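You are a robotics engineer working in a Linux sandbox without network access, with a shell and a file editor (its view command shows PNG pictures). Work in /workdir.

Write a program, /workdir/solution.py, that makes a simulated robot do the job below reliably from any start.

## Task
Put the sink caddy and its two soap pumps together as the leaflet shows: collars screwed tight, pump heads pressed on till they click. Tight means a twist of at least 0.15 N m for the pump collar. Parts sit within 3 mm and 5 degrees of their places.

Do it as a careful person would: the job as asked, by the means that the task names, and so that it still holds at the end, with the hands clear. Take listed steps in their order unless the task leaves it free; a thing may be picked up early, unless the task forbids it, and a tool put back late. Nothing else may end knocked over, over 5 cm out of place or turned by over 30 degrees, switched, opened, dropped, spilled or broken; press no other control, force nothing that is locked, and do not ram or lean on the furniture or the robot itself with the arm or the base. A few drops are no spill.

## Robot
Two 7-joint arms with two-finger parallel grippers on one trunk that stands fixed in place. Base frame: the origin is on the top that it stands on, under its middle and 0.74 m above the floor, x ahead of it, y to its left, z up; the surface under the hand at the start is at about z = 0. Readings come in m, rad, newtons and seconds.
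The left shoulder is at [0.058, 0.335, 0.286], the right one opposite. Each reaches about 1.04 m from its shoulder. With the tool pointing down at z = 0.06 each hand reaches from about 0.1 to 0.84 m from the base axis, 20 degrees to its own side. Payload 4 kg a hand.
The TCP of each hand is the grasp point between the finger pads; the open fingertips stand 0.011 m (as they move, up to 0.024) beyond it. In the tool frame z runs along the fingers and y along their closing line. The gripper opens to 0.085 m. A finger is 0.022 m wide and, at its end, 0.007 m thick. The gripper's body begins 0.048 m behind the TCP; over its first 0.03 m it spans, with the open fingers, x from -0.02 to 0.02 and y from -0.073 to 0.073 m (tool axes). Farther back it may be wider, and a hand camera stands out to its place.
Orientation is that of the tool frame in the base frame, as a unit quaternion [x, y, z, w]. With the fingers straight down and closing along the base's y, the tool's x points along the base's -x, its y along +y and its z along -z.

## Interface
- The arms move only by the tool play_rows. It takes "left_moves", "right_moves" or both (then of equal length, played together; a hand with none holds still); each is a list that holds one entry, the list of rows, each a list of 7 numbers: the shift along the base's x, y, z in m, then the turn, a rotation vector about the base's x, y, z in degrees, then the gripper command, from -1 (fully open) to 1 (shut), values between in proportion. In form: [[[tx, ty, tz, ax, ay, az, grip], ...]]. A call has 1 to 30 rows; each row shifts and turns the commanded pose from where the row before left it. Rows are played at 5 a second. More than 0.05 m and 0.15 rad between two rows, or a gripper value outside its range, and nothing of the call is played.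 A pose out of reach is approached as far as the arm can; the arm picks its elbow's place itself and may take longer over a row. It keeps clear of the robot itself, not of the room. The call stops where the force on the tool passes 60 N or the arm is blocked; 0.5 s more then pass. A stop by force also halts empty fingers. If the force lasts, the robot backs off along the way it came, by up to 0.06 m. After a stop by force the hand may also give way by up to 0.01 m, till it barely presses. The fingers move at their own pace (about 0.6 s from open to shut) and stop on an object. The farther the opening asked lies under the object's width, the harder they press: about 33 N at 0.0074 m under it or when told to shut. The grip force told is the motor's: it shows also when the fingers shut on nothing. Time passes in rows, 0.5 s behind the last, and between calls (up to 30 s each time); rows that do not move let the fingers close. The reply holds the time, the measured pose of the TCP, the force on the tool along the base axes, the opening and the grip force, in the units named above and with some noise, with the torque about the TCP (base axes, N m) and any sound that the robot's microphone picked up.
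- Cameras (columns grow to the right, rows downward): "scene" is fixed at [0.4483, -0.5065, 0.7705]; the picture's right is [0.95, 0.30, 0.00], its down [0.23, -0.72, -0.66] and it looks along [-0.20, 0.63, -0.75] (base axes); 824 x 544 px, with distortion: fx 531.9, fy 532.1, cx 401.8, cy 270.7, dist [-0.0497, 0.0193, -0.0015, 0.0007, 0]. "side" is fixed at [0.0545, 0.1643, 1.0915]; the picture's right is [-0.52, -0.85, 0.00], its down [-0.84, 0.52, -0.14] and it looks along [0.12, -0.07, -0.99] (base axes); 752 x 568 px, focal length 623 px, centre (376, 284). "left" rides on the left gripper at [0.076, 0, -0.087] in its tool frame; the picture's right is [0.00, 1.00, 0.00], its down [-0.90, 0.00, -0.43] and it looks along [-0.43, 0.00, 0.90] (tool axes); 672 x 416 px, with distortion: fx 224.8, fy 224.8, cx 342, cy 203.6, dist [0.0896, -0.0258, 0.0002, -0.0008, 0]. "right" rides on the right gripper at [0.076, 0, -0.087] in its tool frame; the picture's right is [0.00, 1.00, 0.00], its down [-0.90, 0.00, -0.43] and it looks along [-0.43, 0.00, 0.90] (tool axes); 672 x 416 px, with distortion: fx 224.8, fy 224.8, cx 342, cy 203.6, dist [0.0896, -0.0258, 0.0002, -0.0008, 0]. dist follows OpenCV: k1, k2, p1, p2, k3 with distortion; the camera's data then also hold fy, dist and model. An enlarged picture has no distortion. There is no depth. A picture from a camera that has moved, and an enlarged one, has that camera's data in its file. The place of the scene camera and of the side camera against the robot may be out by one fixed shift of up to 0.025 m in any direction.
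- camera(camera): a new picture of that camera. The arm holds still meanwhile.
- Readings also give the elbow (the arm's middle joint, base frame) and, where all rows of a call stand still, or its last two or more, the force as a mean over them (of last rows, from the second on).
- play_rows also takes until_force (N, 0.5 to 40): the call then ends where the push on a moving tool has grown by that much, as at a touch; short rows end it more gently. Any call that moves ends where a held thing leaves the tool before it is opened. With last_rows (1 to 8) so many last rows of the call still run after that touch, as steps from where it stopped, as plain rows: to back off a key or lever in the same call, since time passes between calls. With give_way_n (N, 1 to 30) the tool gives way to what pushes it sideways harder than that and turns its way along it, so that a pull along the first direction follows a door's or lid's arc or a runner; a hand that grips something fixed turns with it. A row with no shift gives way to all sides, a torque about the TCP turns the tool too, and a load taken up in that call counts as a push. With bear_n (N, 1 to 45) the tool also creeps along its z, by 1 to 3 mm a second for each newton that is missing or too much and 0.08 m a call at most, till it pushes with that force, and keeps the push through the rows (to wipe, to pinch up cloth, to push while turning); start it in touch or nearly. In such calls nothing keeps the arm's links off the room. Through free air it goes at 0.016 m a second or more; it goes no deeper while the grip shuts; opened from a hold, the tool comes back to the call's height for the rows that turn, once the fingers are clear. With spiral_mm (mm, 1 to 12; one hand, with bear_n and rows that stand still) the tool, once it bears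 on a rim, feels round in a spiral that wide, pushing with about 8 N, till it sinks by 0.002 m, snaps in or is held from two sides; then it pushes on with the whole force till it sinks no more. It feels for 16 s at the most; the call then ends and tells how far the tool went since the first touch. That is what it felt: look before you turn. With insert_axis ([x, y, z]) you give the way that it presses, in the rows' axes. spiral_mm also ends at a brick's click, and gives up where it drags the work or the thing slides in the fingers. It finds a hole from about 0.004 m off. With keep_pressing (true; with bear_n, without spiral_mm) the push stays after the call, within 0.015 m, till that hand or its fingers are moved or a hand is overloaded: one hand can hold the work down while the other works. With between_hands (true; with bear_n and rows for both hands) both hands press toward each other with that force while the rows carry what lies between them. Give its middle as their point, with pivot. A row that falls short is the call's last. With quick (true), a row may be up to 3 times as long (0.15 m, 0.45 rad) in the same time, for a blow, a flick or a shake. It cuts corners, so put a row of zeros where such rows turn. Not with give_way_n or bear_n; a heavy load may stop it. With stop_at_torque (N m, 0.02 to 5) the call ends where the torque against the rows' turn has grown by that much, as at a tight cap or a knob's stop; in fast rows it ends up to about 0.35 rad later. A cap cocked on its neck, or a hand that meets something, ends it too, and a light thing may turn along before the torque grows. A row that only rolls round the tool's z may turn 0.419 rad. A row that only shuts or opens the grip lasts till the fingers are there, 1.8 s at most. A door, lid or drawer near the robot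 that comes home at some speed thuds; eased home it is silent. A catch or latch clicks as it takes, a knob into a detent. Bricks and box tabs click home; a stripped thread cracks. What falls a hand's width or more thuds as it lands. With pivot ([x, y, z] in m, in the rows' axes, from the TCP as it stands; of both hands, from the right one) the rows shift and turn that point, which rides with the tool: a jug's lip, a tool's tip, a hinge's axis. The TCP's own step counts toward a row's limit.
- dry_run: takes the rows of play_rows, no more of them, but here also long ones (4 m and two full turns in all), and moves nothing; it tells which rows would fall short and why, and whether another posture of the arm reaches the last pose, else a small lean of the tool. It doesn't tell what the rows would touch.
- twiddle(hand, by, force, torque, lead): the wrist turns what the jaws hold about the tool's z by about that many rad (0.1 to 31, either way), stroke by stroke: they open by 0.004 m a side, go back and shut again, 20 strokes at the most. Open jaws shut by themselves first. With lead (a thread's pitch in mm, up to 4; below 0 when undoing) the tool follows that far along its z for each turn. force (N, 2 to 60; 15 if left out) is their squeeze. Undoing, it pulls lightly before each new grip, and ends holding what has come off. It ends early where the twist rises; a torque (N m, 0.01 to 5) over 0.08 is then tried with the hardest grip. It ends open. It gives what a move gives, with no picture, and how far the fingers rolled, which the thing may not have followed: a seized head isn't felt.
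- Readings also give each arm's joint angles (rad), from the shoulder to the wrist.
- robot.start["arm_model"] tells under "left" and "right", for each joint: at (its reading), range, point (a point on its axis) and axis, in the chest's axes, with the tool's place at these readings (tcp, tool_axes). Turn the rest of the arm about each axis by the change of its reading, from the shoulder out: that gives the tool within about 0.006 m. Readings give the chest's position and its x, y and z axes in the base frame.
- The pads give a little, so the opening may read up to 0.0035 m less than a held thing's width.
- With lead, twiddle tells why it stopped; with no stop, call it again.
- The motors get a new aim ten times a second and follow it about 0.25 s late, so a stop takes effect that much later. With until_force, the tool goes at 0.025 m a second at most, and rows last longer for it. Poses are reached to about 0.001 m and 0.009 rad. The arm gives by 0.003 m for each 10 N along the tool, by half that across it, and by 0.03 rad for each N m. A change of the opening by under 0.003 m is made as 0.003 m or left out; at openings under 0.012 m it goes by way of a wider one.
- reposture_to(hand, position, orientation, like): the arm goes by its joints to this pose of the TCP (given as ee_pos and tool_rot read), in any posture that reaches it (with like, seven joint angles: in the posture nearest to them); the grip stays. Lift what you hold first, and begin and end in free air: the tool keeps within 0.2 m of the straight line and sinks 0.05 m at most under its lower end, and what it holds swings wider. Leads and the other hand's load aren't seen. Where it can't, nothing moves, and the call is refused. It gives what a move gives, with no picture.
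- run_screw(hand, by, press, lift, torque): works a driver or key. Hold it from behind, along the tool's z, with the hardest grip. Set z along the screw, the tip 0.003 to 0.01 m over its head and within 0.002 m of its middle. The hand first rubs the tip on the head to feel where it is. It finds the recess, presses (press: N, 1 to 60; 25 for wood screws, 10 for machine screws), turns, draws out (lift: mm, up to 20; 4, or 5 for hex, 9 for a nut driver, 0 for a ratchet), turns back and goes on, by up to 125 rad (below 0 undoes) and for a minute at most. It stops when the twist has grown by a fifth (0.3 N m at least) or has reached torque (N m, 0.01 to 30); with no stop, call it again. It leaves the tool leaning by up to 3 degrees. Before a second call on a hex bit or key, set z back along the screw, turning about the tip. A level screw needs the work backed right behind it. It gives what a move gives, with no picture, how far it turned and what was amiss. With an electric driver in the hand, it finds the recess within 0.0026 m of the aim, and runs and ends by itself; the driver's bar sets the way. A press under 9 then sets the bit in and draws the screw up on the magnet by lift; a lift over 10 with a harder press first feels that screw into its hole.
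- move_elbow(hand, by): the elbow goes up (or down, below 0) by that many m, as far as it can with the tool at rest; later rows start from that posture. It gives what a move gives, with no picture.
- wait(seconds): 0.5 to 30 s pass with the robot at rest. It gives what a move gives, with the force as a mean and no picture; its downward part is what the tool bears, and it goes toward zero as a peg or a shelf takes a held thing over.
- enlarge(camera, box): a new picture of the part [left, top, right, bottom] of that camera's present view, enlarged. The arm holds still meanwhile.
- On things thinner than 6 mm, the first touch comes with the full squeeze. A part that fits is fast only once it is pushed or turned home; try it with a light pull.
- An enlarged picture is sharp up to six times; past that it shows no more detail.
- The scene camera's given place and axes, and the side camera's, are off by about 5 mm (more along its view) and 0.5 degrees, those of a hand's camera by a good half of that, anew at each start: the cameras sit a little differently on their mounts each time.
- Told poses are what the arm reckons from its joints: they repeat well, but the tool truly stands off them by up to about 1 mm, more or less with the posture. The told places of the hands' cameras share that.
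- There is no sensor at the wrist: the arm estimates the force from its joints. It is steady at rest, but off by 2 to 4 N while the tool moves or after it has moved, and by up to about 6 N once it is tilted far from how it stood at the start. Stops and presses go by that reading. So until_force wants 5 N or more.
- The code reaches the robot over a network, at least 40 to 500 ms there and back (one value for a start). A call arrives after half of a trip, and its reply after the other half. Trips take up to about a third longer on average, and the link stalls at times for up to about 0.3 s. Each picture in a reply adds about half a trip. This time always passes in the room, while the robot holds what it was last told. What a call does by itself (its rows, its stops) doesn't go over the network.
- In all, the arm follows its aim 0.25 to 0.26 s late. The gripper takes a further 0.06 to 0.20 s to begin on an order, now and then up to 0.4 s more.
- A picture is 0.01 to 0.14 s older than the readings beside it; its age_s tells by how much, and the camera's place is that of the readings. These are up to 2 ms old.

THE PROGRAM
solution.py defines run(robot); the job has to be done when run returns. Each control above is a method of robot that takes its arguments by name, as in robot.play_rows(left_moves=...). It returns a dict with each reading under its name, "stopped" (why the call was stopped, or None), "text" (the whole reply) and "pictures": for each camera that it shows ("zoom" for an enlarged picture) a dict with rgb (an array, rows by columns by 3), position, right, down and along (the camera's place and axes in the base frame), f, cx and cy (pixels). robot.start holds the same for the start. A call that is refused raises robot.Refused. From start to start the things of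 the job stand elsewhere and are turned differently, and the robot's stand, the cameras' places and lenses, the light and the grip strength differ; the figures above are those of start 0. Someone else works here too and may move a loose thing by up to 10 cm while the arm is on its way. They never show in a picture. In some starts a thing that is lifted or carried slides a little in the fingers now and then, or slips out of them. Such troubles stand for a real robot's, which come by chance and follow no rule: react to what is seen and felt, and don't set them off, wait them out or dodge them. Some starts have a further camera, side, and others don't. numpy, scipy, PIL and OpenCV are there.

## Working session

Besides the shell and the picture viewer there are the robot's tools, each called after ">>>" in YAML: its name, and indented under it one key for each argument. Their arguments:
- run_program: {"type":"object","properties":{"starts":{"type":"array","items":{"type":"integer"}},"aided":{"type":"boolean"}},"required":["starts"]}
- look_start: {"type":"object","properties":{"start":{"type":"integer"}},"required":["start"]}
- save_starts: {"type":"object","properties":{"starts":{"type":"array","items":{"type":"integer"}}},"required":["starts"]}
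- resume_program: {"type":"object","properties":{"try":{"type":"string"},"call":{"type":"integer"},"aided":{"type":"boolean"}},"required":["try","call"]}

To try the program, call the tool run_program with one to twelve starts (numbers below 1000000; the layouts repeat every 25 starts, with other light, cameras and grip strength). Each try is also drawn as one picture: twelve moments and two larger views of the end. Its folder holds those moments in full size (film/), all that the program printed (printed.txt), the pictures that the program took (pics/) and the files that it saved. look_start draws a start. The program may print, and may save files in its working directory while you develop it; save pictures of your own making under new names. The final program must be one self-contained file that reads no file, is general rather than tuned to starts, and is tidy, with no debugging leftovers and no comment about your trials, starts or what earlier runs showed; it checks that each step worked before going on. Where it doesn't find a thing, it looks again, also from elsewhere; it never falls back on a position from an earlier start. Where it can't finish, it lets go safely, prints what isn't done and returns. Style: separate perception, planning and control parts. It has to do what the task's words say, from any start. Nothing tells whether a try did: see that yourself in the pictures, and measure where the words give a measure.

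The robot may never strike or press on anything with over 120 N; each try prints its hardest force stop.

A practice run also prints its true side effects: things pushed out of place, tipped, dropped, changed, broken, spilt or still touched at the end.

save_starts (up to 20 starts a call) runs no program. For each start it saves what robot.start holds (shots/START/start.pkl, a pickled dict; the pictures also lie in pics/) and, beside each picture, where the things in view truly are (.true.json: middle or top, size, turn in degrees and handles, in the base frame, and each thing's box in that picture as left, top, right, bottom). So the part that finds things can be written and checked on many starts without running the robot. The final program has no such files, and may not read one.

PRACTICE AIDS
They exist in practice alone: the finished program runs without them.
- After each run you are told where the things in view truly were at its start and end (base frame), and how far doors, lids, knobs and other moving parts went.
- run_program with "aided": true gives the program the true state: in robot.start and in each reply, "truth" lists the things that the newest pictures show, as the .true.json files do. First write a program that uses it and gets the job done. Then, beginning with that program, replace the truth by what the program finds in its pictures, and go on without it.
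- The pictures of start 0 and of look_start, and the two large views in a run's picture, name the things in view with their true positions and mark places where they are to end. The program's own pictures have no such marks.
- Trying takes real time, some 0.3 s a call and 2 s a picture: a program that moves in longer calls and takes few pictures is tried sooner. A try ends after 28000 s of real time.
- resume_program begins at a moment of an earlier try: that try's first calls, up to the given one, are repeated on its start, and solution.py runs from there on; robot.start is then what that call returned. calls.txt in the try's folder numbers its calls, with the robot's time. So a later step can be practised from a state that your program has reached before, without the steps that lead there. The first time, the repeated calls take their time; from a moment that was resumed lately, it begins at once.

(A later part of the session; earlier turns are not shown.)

```bash
cd /workdir; cat src/40_pictures.py src/45_matching.py
```

```text
# ======================================================================================
# Perception: pictures and the map of the room
# ======================================================================================

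class Picture:
    """A picture with its camera, and a mask of the pixels that the robot itself hides."""

    def __init__(self, data):
        self.rgb = data["rgb"]
        self.size = np.array(self.rgb.shape[1::-1])
        axes = Rotation.from_matrix(np.array([data["right"], data["down"], data["along"]]).T).as_matrix()
        self.camera = Pose(data["position"], axes)
        self.focal = np.array([data["f"], data.get("fy", data["f"])])
        self.centre = np.array([data["cx"], data["cy"]]) - 0.5
        self.distortion = np.array(data.get("dist", [0.0] * 5))
        self.hidden = np.zeros(self.rgb.shape[:2], bool)

    def project(self, points, camera=None):
        """Pixel of each point; far outside the picture for points that the lens cannot see."""
        camera = camera or self.camera
        local = (points - camera.p) @ camera.R
        depth = np.maximum(local[..., 2], 1e-3)
        x, y = local[..., 0] / depth, local[..., 1] / depth
        if not self.distortion.any():
            return np.where((local[..., 2] > 1e-3)[..., None], np.stack([x, y], -1) * self.focal + self.centre, -1e4)
        r2 = np.minimum(x * x + y * y, 4.0)
        k1, k2, p1, p2, k3 = self.distortion
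        radial = 1 + r2 * (k1 + r2 * (k2 + r2 * k3))
        bent = np.stack([x * radial + 2 * p1 * x * y + p2 * (r2 + 2 * x * x),
                         y * radial + 2 * p2 * x * y + p1 * (r2 + 2 * y * y)], -1)
        return np.where((r2 < 3.2)[..., None], bent * self.focal + self.centre, -1e4)

    def on_plane(self, pixels, height=0.0):
        """Where the rays through these pixels meet a level plane."""
        lens = np.array([[self.focal[0], 0, self.centre[0]], [0, self.focal[1], self.centre[1]], [0, 0, 1]])
        flat = cv2.undistortPoints(np.array(pixels, float).reshape(-1, 1, 2), lens, self.distortion)[:, 0]
        rays = np.c_[flat, np.ones(len(flat))] @ self.camera.R.T
        return self.camera.p + rays * ((height - self.camera.p[2]) / np.minimum(rays[:, 2], -0.02))[:, None]

    def pixels_per_metre(self, points):
        return self.focal[0] / np.maximum((points - self.camera.p) @ self.camera.R[:, 2], 0.02)

    def inside(self, pixels, border=1):
        return np.all((pixels >= border) & (pixels <= self.size - 1 - border), -1)

    def lookup(self, image, pixels):
        """The image's value at each pixel, and zero outside it."""
        x, y = np.moveaxis(np.clip(np.rint(pixels), 0, self.size - 1).astype(int), -1, 0)
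        inside = self.inside(pixels, 0)
        return np.where(inside if image.ndim == 2 else inside[..., None], image[y, x], image.dtype.type(0))

    def covered_by(self, solids):
        """The pixels that these convex solids, each given by its corners, cover."""
        mask = np.zeros(self.rgb.shape[:2], np.uint8)
        for corners in solids:
            pixels = self.project(corners)
            pixels = pixels[pixels[:, 0] > -9e3]
            if len(pixels) > 2:
                cv2.fillConvexPoly(mask, cv2.convexHull(np.rint(pixels).astype(np.int32)), 1)
        return mask.astype(bool)

    def smooth(self):
        return cv2.GaussianBlur(self.rgb.astype(np.float32), (0, 0), 0.8)

    def colours(self, blur=0.8):
        """Log brightness, red against blue, and green against both."""
        red, green, blue = np.moveaxis(np.log(cv2.GaussianBlur(self.rgb.astype(np.float32), (0, 0), blur) + 4), -1, 0)
        return np.dstack([(red + green + blue) / 3, red - blue, green - (red + blue) / 2])


def disc(radius):
    return cv2.getStructuringElement(cv2.MORPH_ELLIPSE, (2 * radius + 1,) * 2)


def grown(mask, radius):
    """The mask widened by so many pixels, or narrowed for a radius under 0."""
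    return (cv2.dilate if radius > 0 else cv2.erode)(mask.astype(np.uint8), disc(abs(radius))).astype(bool)


def large_patches(mask, least):
    _, labels, stats, _ = cv2.connectedComponentsWithStats(mask.astype(np.uint8), connectivity=4)
    return mask & (stats[:, cv2.CC_STAT_AREA] >= least)[labels]


def ramp(value, low, high):
    """Goes from 0 at `low` to 1 at `high`."""
    return np.clip((value - low) / (high - low), 0, 1)


class Scan:
    """A wide picture sorted into the table's warm colour, the smooth and bare part of that, and the parts' colours.

    `usual` is the table's tone for this camera; where it is not given, the table has to fill much of the picture.
    """

    def __init__(self, picture, usual=None):
        self.picture = picture
        colours = picture.colours()
        brightness, warmth, greenness = np.moveaxis(colours, -1, 0)
        slopes = [cv2.Sobel(picture.colours(1.0), -1, k, 1 - k, scale=1 / 8) for k in (0, 1)]
        smooth = np.linalg.norm(np.dstack(slopes), axis=-1) * np.exp(np.minimum(brightness - 4.4, 0)) < 0.035
        tone, untinted = warmth + 0.2 * (brightness - 4.7), np.abs(greenness - 0.07) < 0.09
        counts, bins = np.histogram(tone[smooth & untinted & ~picture.hidden], np.arange(0.44, 1.0, 0.02))
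        counts = ndimage.gaussian_filter1d(counts.astype(float), 1.5)
        peaks = (counts == ndimage.maximum_filter1d(counts, 7)) & (counts >= 0.3 * counts.max())
        self.usual = usual or bins[:-1][peaks][-1] + 0.01
        glaring = (picture.smooth[..., 0] > 244) & (warmth > 0.12) & (tone < self.usual + 0.22)
        wooden = ((np.abs(tone - self.usual - 0.03) < 0.19) & untinted | glaring) & ~picture.hidden
        self.table = large_patches(grown(grown(wooden, -1), 1), 500)
        self.bare = self.table & grown(grown(large_patches(self.table & smooth, 300), 2), -2)
        lighter, warmer, _ = np.moveaxis(colours - self.table_around(colours), -1, 0)
        neutral = ramp(np.abs(warmth - 0.05), 0.35, 0.15) * ramp(np.abs(greenness), 0.12, 0.06)
        self.shades = {
            "amber": ramp(warmer, 0.12, 0.35),
            "green": ramp(greenness, 0.15, 0.25) * ramp(warmth, 0.7, 0.4),
            "grey": neutral,
            "white": neutral * ramp(lighter, -0.5, -0.2),
            "black": ramp(lighter, -0.15, -0.5) * ramp(warmer, 0.15, -0.05) * ramp(np.abs(greenness), 0.16, 0.1),
            "steel": ramp(warmer, -0.04, -0.16) * ramp(warmth, -0.4, -0.2) * ramp(greenness, 0.16, 0.1) * ramp(lighter, -1, -0.6),
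            "mirror": np.maximum(neutral, 0.6 * ~self.bare * ramp(np.abs(warmer), 0.6, 0.4)),
            "wood": grown(grown(~smooth, 5), -4) * ramp(np.abs(warmer), 0.45, 0.3) * ramp(lighter, -1.1, -0.7)}

    def table_around(self, colours):
        """The colour of the bare table nearest to each pixel."""
        weighted = cv2.resize(np.dstack([colours, np.ones(self.bare.shape)]) * self.bare[..., None], None,
                              fx=0.25, fy=0.25, interpolation=cv2.INTER_AREA)
        spread = sum(cv2.GaussianBlur(weighted, (0, 0), reach) / reach ** 3 for reach in (2, 6, 18))
        return cv2.resize(spread[..., :3] / (spread[..., 3:] + 1e-12), self.picture.size)

    def share(self, shade, points):
        """The mean of a map over the last axis of these points, leaving out those that cannot be seen."""
        pixels = self.picture.project(points)
        seen = self.picture.lookup(~self.picture.hidden, pixels)
        return np.sum(self.picture.lookup(shade, pixels) * seen, -1) / np.maximum(seen.sum(-1), 0.6 * seen.shape[-1])


class Room:
    """The table's extent, the wall behind it and a height map of the things that are no parts."""

    CELL = 0.01
    ORIGIN = np.array([-0.7, -1.25, 0.0])
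    LEVELS = np.arange(0.01, 0.28, 0.02)

    def __init__(self):
        self.ground = self.ORIGIN + np.moveaxis(np.mgrid[:170, :250, :1], 0, -1)[:, :, 0] * self.CELL
        self.votes = np.zeros((2, *self.ground.shape[:2]))
        self.views, self.excused = [], []
        self.table = self.bare = self.hull = np.zeros(self.ground.shape[:2], bool)
        self.wall = (heading(0), 0.7)
        self.heights = self.field = None

    def add(self, scan, exact=True):
        """Takes in which pixels of a wide picture show the bare table."""
        picture, bare = scan.picture, scan.table
        if exact:
            self.views.append((picture, bare))
        pixels = picture.project(self.ground)
        self.votes += [picture.lookup(bare, pixels), picture.lookup(~bare & ~picture.hidden, pixels)]
        self.outline_table()

    def outline_table(self):
        """The table is the straight strip that best fits the largest patch of its colour; the wall is on its far side."""
        seen = grown(grown(self.votes[0] > 0.5 * self.votes[1], -2), 2)
        labels, count = ndimage.label(grown(seen, 3))
        if not count:
            return
        seen &= labels == 1 + np.argmax(np.bincount(labels.ravel())[1:])
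        near = grown(seen, 8) & (self.votes.sum(0) > 0)
        strips = []
        for angle in np.radians(np.arange(-80, 80, 0.5)):
            rows = np.rint(self.ground[near] @ heading(angle) / self.CELL).astype(int)
            sums = np.r_[0, np.cumsum(np.bincount(rows - rows.min(), np.where(seen[near], 1, -0.4)))]
            last = np.argmax(sums - np.minimum.accumulate(sums))
            first = np.argmin(sums[:last + 1])
            strips.append((sums[last] - sums[first], angle, (first + rows.min() - 1) * self.CELL))
        _, angle, rear = max(strips)
        across, along = self.ground @ heading(angle), self.ground @ heading(angle + math.pi / 2)
        self.bare = seen & (across > rear)
        self.wall = (heading(angle), across[self.bare].max())
        self.table = (across > rear) & (across <= self.wall[1]) & (np.clip(along, along[self.bare].min(), along[self.bare].max()) == along)
        outline = cv2.convexHull(np.argwhere(self.bare)[:, ::-1].astype(np.int32))
        self.hull = cv2.fillConvexPoly(np.zeros(seen.shape, np.uint8), outline, 1).astype(bool)

    def at(self, cells, points):
        """The value of a map under each point."""
        index = np.rint((points[..., :2] - self.ORIGIN[:2]) / self.CELL).astype(int)
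        index = np.clip(index, 0, np.array(cells.shape[:2]) - 1)
        return cells[index[..., 0], index[..., 1]]

    def off_table(self, points):
        """How far each point is from standing over the table."""
        return self.at(ndimage.distance_transform_edt(~self.hull, self.CELL), points)

    def carve(self, parts):
        """Whatever hides the table in every view, and has never been taken for a part, is an obstacle."""
        self.excused += [(part.pose.apply(solid.corners())[:, None] + 0.004 * BALL).reshape(-1, 3)
                         for part in parts for solid in part.shape.solids]
        inland = grown(self.hull, -3) | self.table & (self.ground @ self.wall[0] > self.wall[1] - 0.3)
        columns, surely_bare = self.ground[inland], self.hull & (self.votes[0] > self.votes[1])
        standing = np.ones(len(columns), bool)
        heights = np.zeros(len(columns))
        masks = [(picture, bare, ~grown(bare | picture.hidden | picture.covered_by(self.excused), 3))
                 for picture, bare in self.views]
        for level in self.LEVELS:
            points = columns[standing] + UP * level
            clear, foreign = np.zeros((2, len(points)), bool)
            for picture, bare, strange in masks:
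                pixels, eye = picture.project(points), picture.camera.p
                behind = eye + (points - eye) * eye[2] / max(eye[2] - level, 0.001)
                clear |= picture.lookup(bare, pixels) & self.at(surely_bare, behind)
                foreign |= picture.lookup(strange, pixels)
            standing[standing] = ~clear & (foreign | (level > 0.04))
            heights[standing] = level + 0.01
        self.heights = np.zeros(self.table.shape)
        self.heights[inland] = heights
        shaded = np.min([part.distance(self.ground + UP * 0.01) for part in parts], 0) < 0.03
        self.heights[shaded & (ndimage.maximum_filter(self.heights, 9) < 0.13)] = 0
        solid = self.heights[..., None] > np.arange(0.005, 0.4, self.CELL)
        self.field = ndimage.distance_transform_edt(~solid, self.CELL).astype(np.float32) - self.CELL / 2

    def distance(self, points):
        """Distance to the wall or a mapped obstacle; until the map is made, anything low may be one."""
        to_wall = self.wall[1] - points @ self.wall[0]
        if self.field is None:
            return np.minimum(to_wall, points[..., 2] - self.LEVELS[-1])
        index = np.moveaxis((points - self.ORIGIN) / self.CELL - [0, 0, 0.5], -1, 0)
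        return np.minimum(to_wall, ndimage.map_coordinates(self.field, index, order=1, mode="nearest"))


# ======================================================================================
# Perception: matching shapes to pictures
# ======================================================================================

SIGHT_STEPS = np.cumsum(np.geomspace(0.0005, 0.004, 64))


class Outline:
    """The lines of a shape that a camera sees when the shape stands at `pose`, in the shape's own frame.

    `crisp` marks the lines that show in any light: the borders of each colour and the rims of hollows.
    `inward` is the side of each border on which its colour lies, and 0 for the other lines.
    """

    def __init__(self, shape, pose, picture, others=()):
        eye = pose.inverse().apply(picture.camera.p)
        density = picture.pixels_per_metre(pose.apply(shape.middle))
        spacing, names = max(shape.extent / 16, 4 / density), sorted(set(shape.colours))
        lines = [(*line, names.index(colour)) for solid, colour in zip(shape.solids, shape.colours)
                 for line in solid.lines(eye, spacing)]
        lines += [(*line, -1) for hollow in shape.hollows for line in hollow.lines(eye, spacing, hollow=True)]
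        table = np.concatenate([np.c_[p, np.broadcast_to([*rest], (len(p), 2)), np.broadcast_to(along, p.shape)]
                                for p, along, *rest in lines])
        table = table[np.unique(table[:, :3].round(5), axis=0, return_index=True)[1]]
        pixels = picture.project(pose.apply(table[:, :3]))
        in_view = picture.inside(pixels, 3) & ~picture.lookup(picture.hidden, pixels)
        table = table[(table[:, 3] > 0) & in_view]
        rays = table[:, None, :3] + unit(eye - table[:, :3])[:, None] * SIGHT_STEPS[:, None]
        blocked = shape.contains(rays).any(1)
        facing = max(1, np.sum(~blocked))
        for other in others:
            blocked[~blocked] = other.shape.contains((other.pose.inverse() @ pose).apply(rays[~blocked]), 0.001).any(1)
        self.share_in_view = in_view.mean() * np.sum(~blocked) / facing
        self.points, (crispness, colour), self.tangents = table[~blocked, :3], table[~blocked, 3:5].T, table[~blocked, 5:]
        pixels, normals = self.in_picture(pose, picture)
        reach, self.inward = normals * (1.5 + 0.0012 * density), np.zeros(len(pixels))
        for index, name in enumerate(names):
            region = picture.covered_by([pose.apply(h) for h, c in zip(shape.hulls, shape.colours) if c == name])
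            sides = picture.lookup(region, pixels + reach).astype(int) - picture.lookup(region, pixels - reach)
            self.inward[colour == index] = sides[colour == index]
        self.crisp = (self.inward != 0) | (crispness > 1)

    def in_picture(self, pose, picture):
        """Each point's pixel and the normal of its line there."""
        pixels = picture.project(pose.apply(self.points))
        along = unit(picture.project(pose.apply(self.points + 1e-4 * self.tangents)) - pixels)
        return pixels, along[:, ::-1] * [1, -1]


class PadOutline(Outline):
    """The edges of the two finger pads of the open hand, in the tool frame."""

    def __init__(self, shape, pose, picture, others=()):
        ends = np.concatenate([PAD_EDGES, PAD_EDGES * [1, -1, 1]])
        table = np.array([[*(a + share * (b - a)), *unit(b - a)]
                          for a, b in ends for share in stations(np.linalg.norm(b - a), 0.0012)])
        table = table[picture.inside(picture.project(pose.apply(table[:, :3])), 3)]
        self.points, self.tangents = table[:, :3], table[:, 3:]
        self.crisp, self.inward = np.ones(len(table), bool), np.zeros(len(table))


def clarity_of(across, along, brightness):
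    """How much a change of colour across a line, against that along it, looks like an edge, from 0 to 1."""
    contrast = (across / (1.2 + 0.012 * brightness)) ** 2
    return contrast / (1 + contrast) * across ** 2 / (across ** 2 + 4 * along ** 2 + 1e-6)


@functools.lru_cache(maxsize=3)
def edge_maps(picture, tolerance):
    """For eight directions, how clear an edge lies within so many pixels of each pixel."""
    dx, dy = (cv2.Sobel(picture.smooth, -1, k, 1 - k, scale=1 / 8) for k in (1, 0))
    xx, xy, yy = (cv2.blur((a * b).sum(-1), (2, 2), anchor=(0, 0)) for a, b in ((dx, dx), (dx, dy), (dy, dy)))
    brightness, maps = picture.smooth.mean(-1), []
    for angle in np.arange(8) * math.pi / 8:
        across = np.maximum(xx * math.cos(angle) ** 2 + xy * math.sin(2 * angle) + yy * math.sin(angle) ** 2, 0)
        clarity = clarity_of(np.sqrt(across), np.sqrt(np.maximum(xx + yy - across, 0)), 2 * brightness) * ~picture.hidden
        maps.append(cv2.GaussianBlur(cv2.dilate(clarity, disc(max(1, tolerance - 1))), (0, 0), tolerance / 2))
    return np.array(maps)


def edge_scores(picture, lines, pose, R, p, tolerance):
    """How well the outline, taken at `pose`, meets edges when it is put at each of the poses (R, p)."""
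    normals = lines.in_picture(pose, picture)[1][lines.crisp]
    bins = np.rint(np.arctan2(normals[:, 1], normals[:, 0]) * 8 / math.pi).astype(int) % 8
    maps = edge_maps(picture, int(np.clip(tolerance * picture.pixels_per_metre(pose.p), 1, 12) + 0.5))
    scores = np.zeros(len(p))
    for rows in np.array_split(np.arange(len(p)), 1 + len(p) // 1500):
        pixels = picture.project(lines.points[lines.crisp] @ R[rows].transpose(0, 2, 1) + p[rows, None])
        x, y = np.moveaxis(np.clip(pixels + 0.5, 0, picture.size - 1).astype(int), -1, 0)
        scores[rows] = np.sum(maps[bins, y, x] * picture.inside(pixels), 1) / (len(bins) + 3)
    return scores


def nearest_edges(picture, pixels, normals, window):
    """How far along each normal the likeliest edge lies, and how clear it is, from 0 to 1."""
    step = max(0.7, window / 10)
    offsets = np.arange(-math.ceil(window / step) - 2, math.ceil(window / step) + 3) * step
    grid = pixels[:, None, None] + normals[:, None, None] * offsets[:, None] \
        + (normals[:, ::-1] * [1, -1])[:, None, None] * np.linspace(-3, 3, 4)[:, None, None]
    strips = cv2.remap(picture.smooth, grid.reshape(len(pixels), -1, 2).astype(np.float32), None, cv2.INTER_LINEAR,
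                       borderMode=cv2.BORDER_REPLICATE).reshape(len(pixels), 4, -1, 3)
    profile = strips.mean(1)
    across = np.linalg.norm(profile[:, 2:] - profile[:, :-2], axis=-1) / (2 * step)
    along = np.linalg.norm(strips[:, 2:].mean(1) - strips[:, :2].mean(1), axis=-1)[:, 1:-1] / 4
    clarity = clarity_of(across, along, profile[:, 1:-1].mean(-1))
    peaks = (across[:, 1:-1] >= across[:, :-2]) & (across[:, 1:-1] > across[:, 2:])
    merit = peaks * (clarity * across ** 0.25)[:, 1:-1] * np.exp(-(offsets[2:-2] / window) ** 2)
    rows, best = np.arange(len(pixels)), merit.argmax(1) + 1
    before, at, after = (across[rows, best + k] for k in (-1, 0, 1))
    between = np.clip((before - after) / np.minimum(2 * (before + after - 2 * at), -1e-6), -0.5, 0.5)
    return offsets[best + 1] + between * step, clarity[rows, best] * (merit.max(1) > 0)


def roughness(picture, shape, pose):
    """How much the brightness ripples within a shape's outline, as it does on a spring's coils."""
    density, light = picture.pixels_per_metre(pose.p), np.log(picture.smooth.mean(-1) + 10)
    inside = grown(picture.covered_by([pose.apply(hull) for hull in shape.hulls]), -1 - int(0.0012 * density))
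    fine, coarse = (cv2.GaussianBlur(light, (0, 0), reach * density) for reach in (0.0003, 0.0015))
    return np.abs(fine - coarse)[inside].sum() / max(1, inside.sum())


class Belief:
    """Where a part is expected, and how far it may be off: `shift` along and `spin` about the axes of `frame`."""

    def __init__(self, pose, frame, shift, spin):
        self.pose, self.frame, self.spread = pose, frame, np.r_[shift, np.radians(spin)] + 1e-6

    @classmethod
    def resting(cls, shape, pose, slack, lean=0.2, height=0.001):
        """For a part that stands or lies, and whose outline may be off by `slack`."""
        axis = pose.R[:, 2]
        frame = upright(pose.apply(shape.middle), math.atan2(axis[1], axis[0]))
        swing = math.degrees(1.5 * slack / np.linalg.norm((shape.corners - shape.middle) @ pose.R[:2].T, axis=1).max())
        if abs(axis[2]) > 0.9:
            return cls(pose, frame, [slack, slack, height], [lean, lean, swing * bool(shape.repeats)])
        return cls(pose, frame, [slack, slack, height], [4 * (shape is HEAD), 1.5, swing])

    def moved(self, change):
        """The pose after a change (shift, rotation vector) within the frame."""
        return self.frame @ Pose(change[:3], Rotation.from_rotvec(change[3:]).as_matrix()) @ self.frame.inverse() @ self.pose

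    def spread_of_poses(self, shift_step, spin_step):
        """Changes at even steps over all that is likely, with the poses (R, p) that they give."""
        steps = np.repeat([shift_step, spin_step], 3)
        counts = np.floor(2.5 * self.spread / steps + 0.3)
        changes = np.stack(np.meshgrid(*(np.arange(-n, n + 1) for n in counts)), -1).reshape(-1, 6) * steps
        changes = changes[np.sum((changes / self.spread) ** 2, 1) < 9]
        turns, local = Rotation.from_rotvec(changes[:, 3:]).as_matrix(), self.frame.inverse() @ self.pose
        return changes, self.frame.R @ turns @ local.R, self.frame.apply(turns @ local.p + changes[:, :3])


class Match:
    """A shape fitted to the edges in some pictures; `support` is the share of its crisp lines that show."""

    def __init__(self, shape, belief, pictures, others=(), window=0.002, change=np.zeros(6), outline=Outline):
        self.shape, self.change, self.support, self.swell = shape, np.array(change, float), 0.0, 0.0
        self.pose, self.supports = belief.moved(self.change), {}
        for stage, share in enumerate((1, 0.7, 0.5, 0.35, 0.25, 0.2)):
            if stage % 3 == 0:
                self.views = [(picture, outline(shape, self.pose, picture, others)) for picture in pictures]
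                self.views = [(picture, lines) for picture, lines in self.views if len(lines.points) > 8]
            if not self.views:
                return
            self.improve(belief, window * share)
        shown = {picture: self.agreement(picture, lines) for picture, lines in self.views}
        self.supports = {picture: lines.sum() / (len(lines) + 3) for picture, lines in shown.items()}
        self.support = sum(lines.sum() for lines in shown.values()) / (sum(map(len, shown.values())) + 3)

    def improve(self, belief, window):
        """One robust least-squares step; a seventh unknown lets all borders swell or shrink alike."""
        nudged = [belief.moved(self.change + 1e-5 * axis) for axis in np.eye(6)]
        slopes, misses, weights, scales = [], [], [], []
        for picture, lines in self.views:
            pixels, normals = lines.in_picture(self.pose, picture)
            density = picture.pixels_per_metre(self.pose.apply(lines.points.mean(0)))
            reach, swelling = max(2.0, window * density), -lines.inward * density
            miss, clarity = nearest_edges(picture, pixels + normals * swelling[:, None] * self.swell, normals, reach)
            moves = np.stack([picture.project(pose.apply(lines.points)) - pixels for pose in nudged], 1)
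            slopes.append(np.c_[np.sum(moves * normals[:, None], -1) / 1e-5, swelling])
            misses.append(miss)
            weights.append(clarity * np.where(lines.crisp, 1, 0.3) * 25 / len(miss) / (0.3 + reach / 10) ** 2)
            scales.append(np.full(len(miss), reach / 3))
        slopes, misses, weights, scales = map(np.concatenate, (slopes, misses, weights, scales))
        prior, state, step = np.diag(np.r_[belief.spread, 0.0001] ** -2.0), np.r_[self.change, self.swell], np.zeros(7)
        for _ in range(5):
            weighted = slopes.T * (weights / (1 + ((misses - slopes @ step) / scales) ** 2) ** 2)
            step = np.linalg.solve(weighted @ slopes + prior, weighted @ misses - prior @ state)
        self.change, self.swell = (state + step)[:6], np.clip((state + step)[6], -0.0003, 0.0003)
        self.pose = belief.moved(self.change)

    def agreement(self, picture, lines):
        """How well each crisp point of the outline lies on an edge."""
        pixels, normals = lines.in_picture(self.pose, picture)
        density = picture.pixels_per_metre(self.pose.apply(lines.points.mean(0)))
        tolerance, swelling = 0.8 + 0.0002 * density, -lines.inward * density * self.swell
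        miss, clarity = nearest_edges(picture, pixels + normals * swelling[:, None], normals, 2 * tolerance)
        return (clarity * np.exp(-(miss / tolerance) ** 4))[lines.crisp]


def best_match(shape, belief, pictures, others=(), tolerance=0.001, outline=Outline, tries=4):
    """The best fit of the shape among the poses that the belief allows."""
    changes, R, p = belief.spread_of_poses(1.2 * tolerance, 1.5 * tolerance / shape.extent)
    scores = -0.01 * np.sum((changes / belief.spread) ** 2, 1)
    for picture in pictures:
        lines = outline(shape, belief.pose, picture, others)
        scores += edge_scores(picture, lines, belief.pose, R, p, tolerance) / len(pictures)
    matches = []
    for _ in range(tries):
        best = scores.argmax()
        if matches and scores[best] < 0.75 * top:
            break
        top = top if matches else scores[best]
        matches.append(Match(shape, belief, pictures, others, 1.5 * tolerance, changes[best], outline))
        apart = np.linalg.norm((changes - changes[best]) * np.repeat([1, shape.extent], 3), axis=1)
        scores[apart < 3 * tolerance] = -1
    return max(matches, key=lambda match: match.support - 0.01 * np.sum((match.change / belief.spread) ** 2))
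```

```bash
cd /workdir; cat src/47_search.py src/50_eyes.py
```

```text
# ======================================================================================
# Perception: finding parts on the table
# ======================================================================================

class Sighting:
    """A pose at which a part seems to lie, and how strong the evidence for that is."""

    def __init__(self, shape, pose, score=0.0):
        self.shape, self.pose, self.score = shape, pose, score

    @property
    def middle(self):
        return self.pose.apply(self.shape.middle)

    def is_like(self, other):
        return (self.shape.name == other.shape.name and np.linalg.norm(self.middle - other.middle) < 0.012
                and self.pose.R[:, 2] @ other.pose.R[:, 2] > 0.8)


def places_with_colour(scan, shape, rest, spots):
    """Rows (x, y, 0, heading, merit) for where the resting shape would show its colours amid bare table."""
    flesh = {colour: rest.apply(points) for colour, points in sorted(shape.flesh.items(), key=lambda item: item[0] == "wood")}
    for colour, points in flesh.items():
        inmost = min(points, key=lambda point: math.hypot(*point[:2]))
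        pixels = 1 + int(math.hypot(*inmost[:2]) * scan.picture.focal[0] / (scan.picture.camera.p[2] - inmost[2]))
        spots = spots[scan.picture.lookup(grown(scan.shades[colour] > 0.4, pixels), scan.picture.project(spots + UP * inmost[2]))]
    footprint = rest.apply(shape.corners) * [1, 1, 0]
    around = np.array([footprint[np.argmax(footprint @ heading(a))] + 0.01 * heading(a) for a in np.arange(12) * math.pi / 6])
    repeats = shape.repeats if abs(rest.R[2, 2]) > 0.99 else 1
    count = math.ceil(2 * math.pi / repeats * np.linalg.norm(footprint, axis=1).max() / 0.008) if repeats else 1
    found = []
    for yaw in np.arange(count) * 2 * math.pi / (count * max(repeats, 1)):
        R, near, merit = turn(UP, yaw), spots, np.ones(len(spots))
        for colour, points in flesh.items():
            for some, least in ((points[:3], 0.25), (points, 0.45)):
                share = scan.share(scan.shades[colour], near[:, None] + some @ R.T)
                near, merit, share = (x[share > least] for x in (near, merit, share))
            merit = np.minimum(merit, share)
        ring = near[:, None] + around @ R.T
        merit *= ramp(scan.share(scan.table, ring), 0.1, 0.6) * (1 - scan.share(scan.shades[next(iter(flesh))], ring))
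        found.append(np.c_[near, np.full(len(near), yaw), merit][merit > 0.15])
    return np.concatenate(found)


def sightings(scan, shape, rest, spots):
    """Where a wide picture suggests that the shape lies in this resting pose, best first."""
    places = places_with_colour(scan, shape, rest, spots)
    R = turn(UP, places[:, 3]).reshape(-1, 3, 3)
    R, p = R @ rest.R, places[:, :3] + R @ rest.p
    merits, scores = places[:, 4], np.zeros(len(places))
    _, patches = np.unique(np.rint(places[:, :4] / [0.08, 0.08, 1, 1]), axis=0, return_inverse=True)
    for patch in sorted(set(patches), key=lambda k: -merits[patches == k].max())[:50]:
        rows = np.flatnonzero(patches == patch)
        pose = Pose(*(x[rows[merits[rows].argmax()]] for x in (p, R)))
        lines = Outline(shape, pose, scan.picture)
        scores[rows] = edge_scores(scan.picture, lines, pose, R[rows], p[rows], 0.004) * np.sqrt(merits[rows])
    found = []
    while len(scores) and scores.max() > 0.15 and len(found) < 8:
        best = scores.argmax()
        found.append(Sighting(shape, Pose(p[best], R[best]), scores[best]))
        scores[np.linalg.norm(places[:, :2] - places[best, :2], axis=1) < shape.extent] = 0
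    return found


# ======================================================================================
# Perception: taking pictures and telling what they show
# ======================================================================================

class Eyes:
    """Takes pictures with the hand cameras and marks where the robot itself is in the way."""

    def __init__(self, robot, arms, world):
        self.robot, self.arms, self.world = robot, arms, world
        pictures = robot.start["pictures"]
        self.lenses = {arm: Picture(pictures[arm.side]) for arm in arms}
        self.told_mounts = {arm: arm.pose.inverse() @ self.lenses[arm].camera for arm in arms}
        self.mounts = dict(self.told_mounts)
        self.tones = {arm: Scan(self.develop(pictures[arm.side], arm)).usual for arm in arms}
        self.calibrated = set()
        for name in sorted(set(pictures) - {arm.side for arm in arms}):
            world.room.add(Scan(self.develop(pictures[name])), exact=False)

    def calibrate(self, arm):
        """Finds how the camera really sits on the hand, from the pads of the open fingers."""
        pictures = [self.close(arm, arm.pose.apply(PAD_EDGES * [1, side, 1]), 0.012, masked=False) for side in (-1, 1)]
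        belief = Belief(arm.pose, arm.pose @ Pose(self.mounts[arm].p), [0.003] * 3, [0.35] * 3)
        match = best_match(BRUSH, belief, pictures, tolerance=0.0007, outline=PadOutline)
        if match.support > 0.65:
            self.mounts[arm] = match.pose.inverse() @ arm.pose @ self.mounts[arm]
            self.calibrated.add(arm)

    def robot_solids(self, viewer=None):
        """Corner points of convex solids that together cover the robot and what it holds."""
        balls = [(np.add(MAST[0], s * np.subtract(MAST[1], MAST[0])), MAST[2] + 0.01) for s in np.linspace(0, 1, 30)]
        solids = [solid.corners() for solid in TRUNK.solids]
        for arm in self.arms:
            shoulder, own = arm.kinematics.shoulder, arm is viewer
            balls += [(shoulder * [1, 1, s], LINK_RADIUS + 0.008) for s in np.linspace(0.1, 1, 8)] + [(shoulder, 0.08)]
            centres, radii, _ = Planner.body(arm, arm.joints[None], arm.opening, tool=arm.pose)
            balls += [(c, r + (0.001 if own else 0.008)) for c, r in zip(centres[0], radii)
                      if not own or r > 0.05 or (r < 0.021 and (c - arm.pose.p) @ arm.pose.R[:, 0] < 0.02)]
            if arm.held:
                solids += [(arm.carried.apply(hull)[:, None] + 0.002 * BALL).reshape(-1, 3) for hull in arm.held.shape.hulls]
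        return solids + [centre + radius * BALL for centre, radius in balls]

    def develop(self, data, arm=None, masked=True):
        """Makes a picture of a camera's data. A hand camera's axes tell the hand's turn finer than the arm does."""
        picture = Picture(data)
        if arm:
            arm.pose = Pose(arm.pose.p, picture.camera.R @ self.told_mounts[arm].R.T)
            picture.camera = arm.pose @ self.mounts[arm]
        if masked:
            picture.hidden = grown(picture.covered_by(self.robot_solids(arm)), 2)
        return picture

    def scan(self, arm):
        """A wide picture, sorted by colour, which also goes into the map of the room."""
        scan = Scan(self.develop(self.robot.camera(camera=arm.side)["pictures"][arm.side], arm), self.tones[arm])
        self.world.room.add(scan)
        return scan

    def where(self, arm, points, tool=None):
        """Pixels of points in the wide picture that the hand's camera would take from this tool pose."""
        return self.lenses[arm].project(points, (tool or arm.pose) @ self.mounts[arm])

    def close(self, arm, points, margin=0.01, masked=True):
        """An enlarged picture that takes in these points with a margin in metres, or None if out of view."""
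        arm.steady()
        lens = self.lenses[arm]
        pixels = self.where(arm, (np.reshape(points, (-1, 1, 3)) + margin * BALL).reshape(-1, 3))
        pixels = pixels[pixels[:, 0] > -9e3]
        if not len(pixels) or not lens.inside(pixels.mean(0), 4):
            return None
        low, high = np.maximum(pixels.min(0), 0), np.minimum(pixels.max(0), lens.size)
        half = lens.size / 2 * np.clip(((high - low) / lens.size).max(), 1 / 7, 1)
        middle = np.clip((low + high) / 2, half, lens.size - half)
        box = np.rint(np.r_[middle - half, middle + half]).astype(int).tolist()
        return self.develop(self.robot.enlarge(camera=arm.side, box=box)["pictures"]["zoom"], arm, masked)


class Inspector:
    """Tells from pictures what lies where, and keeps the world up to date."""

    SURE = 0.5
    SEEN = 0.3
    LEAN = {BARREL: 1.0, PLUNGER: 2.0, COLLAR: 1.0, HEAD: 1.0, BRUSH: 1.0}

    def __init__(self, eyes, world):
        self.eyes, self.world = eyes, world
        self.rejected, self.phantoms = [], []

    def begin_anew(self):
        """Gives all sightings a new chance, but those that were once believed and then given up."""
        self.rejected = list(self.phantoms)

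    def give_up(self, part):
        """Stops believing that a part is where it was taken to be. What it sits in is doubted first."""
        sighting = Sighting(part.shape, part.pose)
        if part.carrier and not any(sighting.is_like(phantom) for phantom in self.phantoms):
            self.world.lose(part.carriers[-1])
        else:
            self.world.detach(part)
        self.phantoms.append(sighting)

    def neighbours(self, point, besides=()):
        """The parts that may hide something at this point."""
        return [part for part in self.world.placed
                if part not in besides and np.linalg.norm(part.middle - point) < part.shape.extent + 0.12]

    def spots_in(self, picture, spacing):
        """Points of the table that a picture shows steeply enough."""
        steps = np.arange(-0.55, 0.55, spacing)
        spots = np.stack(np.meshgrid(steps, steps, [0]), -1).reshape(-1, 3) + picture.camera.p * [1, 1, 0]
        spots = spots[(unit(picture.camera.p - spots)[:, 2] > 0.6) & picture.inside(picture.project(spots))]
        return spots[self.world.room.at(grown(self.world.room.table, -2), spots)]

    def worth_a_look(self, sighting):
        refusals = sum(sighting.is_like(earlier) for earlier in self.rejected)
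        return refusals < 2 and self.world.robot_distance(sighting.middle) > 0

    def bear_out(self, arm, scan, sighting, in_view, **leeway):
        """The exact pose of a sighted part if so much of it is in view and a closer look shows that it is one."""
        shape, others = sighting.shape, self.neighbours(sighting.middle)
        if not self.worth_a_look(sighting) or Outline(shape, sighting.pose, scan.picture, others).share_in_view < in_view:
            return None
        picture = self.eyes.close(arm, sighting.pose.apply(shape.corners), 0.02)
        if not picture:
            return None
        belief = Belief.resting(shape, sighting.pose, **leeway)
        match = best_match(shape, belief, [picture], others, max(0.0012, shape.extent / 40))
        if (match.support > self.SURE and match.views[0][1].share_in_view > 0.9 * in_view
                and (shape is not SPRING or roughness(picture, shape, match.pose) > 0.048)):
            return match.pose
        self.rejected.append(sighting)
        return None

    def look_into(self, arm, scan, part, seat, carrier):
        """Looks whether a lost part has dropped into a seat."""
        pose = self.bear_out(arm, scan, Sighting(part.shape, seat), 0.12, slack=0.002, lean=1.5, height=0.003)
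        if pose:
            part.carrier = carrier
            self.world.move(part, pose)

    def identify(self, arm, scan, parts, fallen):
        """Gives like parts the poses that a wide picture suggests and a closer look bears out."""
        shape = self.world.with_riders(parts[0])
        rests = shape.rests if fallen else shape.rests[:1]
        spots = self.spots_in(scan.picture, 0.004 if shape.extent < 0.06 else 0.007)
        enough = len(self.rejected) + len(rests) + 2
        for sighting in sorted((s for rest in rests for s in sightings(scan, shape, rest, spots)), key=lambda s: -s.score):
            taken = any(part.distance(sighting.middle) < 0.004 for part in self.world.placed)
            if parts and len(self.rejected) < enough and not taken:
                pose = self.bear_out(arm, scan, sighting, 0.6, slack=max(0.005, shape.extent / 14))
                if pose:
                    self.world.move(parts.pop(), pose)

    def look_for(self, arm, scan, parts, fallen):
        """Looks in a wide picture for these parts, standing or also `fallen` over."""
        for shape in dict.fromkeys(part.shape for part in parts):
            self.identify(arm, scan, [part for part in parts if part.shape is shape], fallen)

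    def measure(self, part, pictures, slack=0.003, height=0.001, least=SEEN):
        """Fits a part near where it is believed to be. Tells whether the last picture shows it there,
        and gives None if that picture cannot tell."""
        others = self.neighbours(part.middle, [part])
        if not pictures[-1] or Outline(part.shape, part.pose, pictures[-1], others).crisp.sum() < 15:
            return None
        belief = Belief.resting(part.shape, part.pose, slack, self.LEAN.get(part.shape, 0.2) if part.carrier else 0.2, height)
        match = best_match(part.shape, belief, [picture for picture in pictures if picture], others)
        if match.supports.get(pictures[-1], 0) < least + 0.15 and any(pictures[:-1]):
            alone = best_match(part.shape, belief, pictures[-1:], others)
            match = alone if alone.support > match.supports.get(pictures[-1], 0) + 0.12 else match
        if match.supports.get(pictures[-1], 0) < least:
            return False
        self.world.move(part, match.pose)
        return True

    def measure_held(self, arm):
        """Finds how the held part sits between the fingers, where it may have slid."""
        picture = self.eyes.close(arm, arm.pose.apply(arm.load), 0.01, masked=False)
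        shape, pose = arm.held.shape, arm.carried
        tip, y = fingertip(shape.width), shape.width / 2 - 0.0005
        pads = [Block((-0.011, y, tip - 0.04), (0.011, y + 0.02, tip)).hull() * [1, side, 1] for side in (-1, 1)]
        picture.hidden = picture.covered_by([arm.pose.apply(pad) for pad in pads])
        grip, sideways = arm.pose @ Pose(pad_centre(shape)), 0.0005 + 0.004 * abs(arm.pose.R[2, 0])
        swing = 3.0 if shape is HEAD else 0.5
        firm = best_match(shape, Belief(pose, grip, [0.0004, 0.0002, 0.0006], [0.2, 0.4, 0.5]), [picture], tries=1)
        slid = best_match(shape, Belief(pose, grip, [sideways, 0.0002, 0.0045], [0.2, 2.0, swing]), [picture])
        match = slid if slid.support > firm.support + 0.05 else firm
        if match.support > self.SEEN:
            arm.in_hand = arm.pose.inverse() @ match.pose
```

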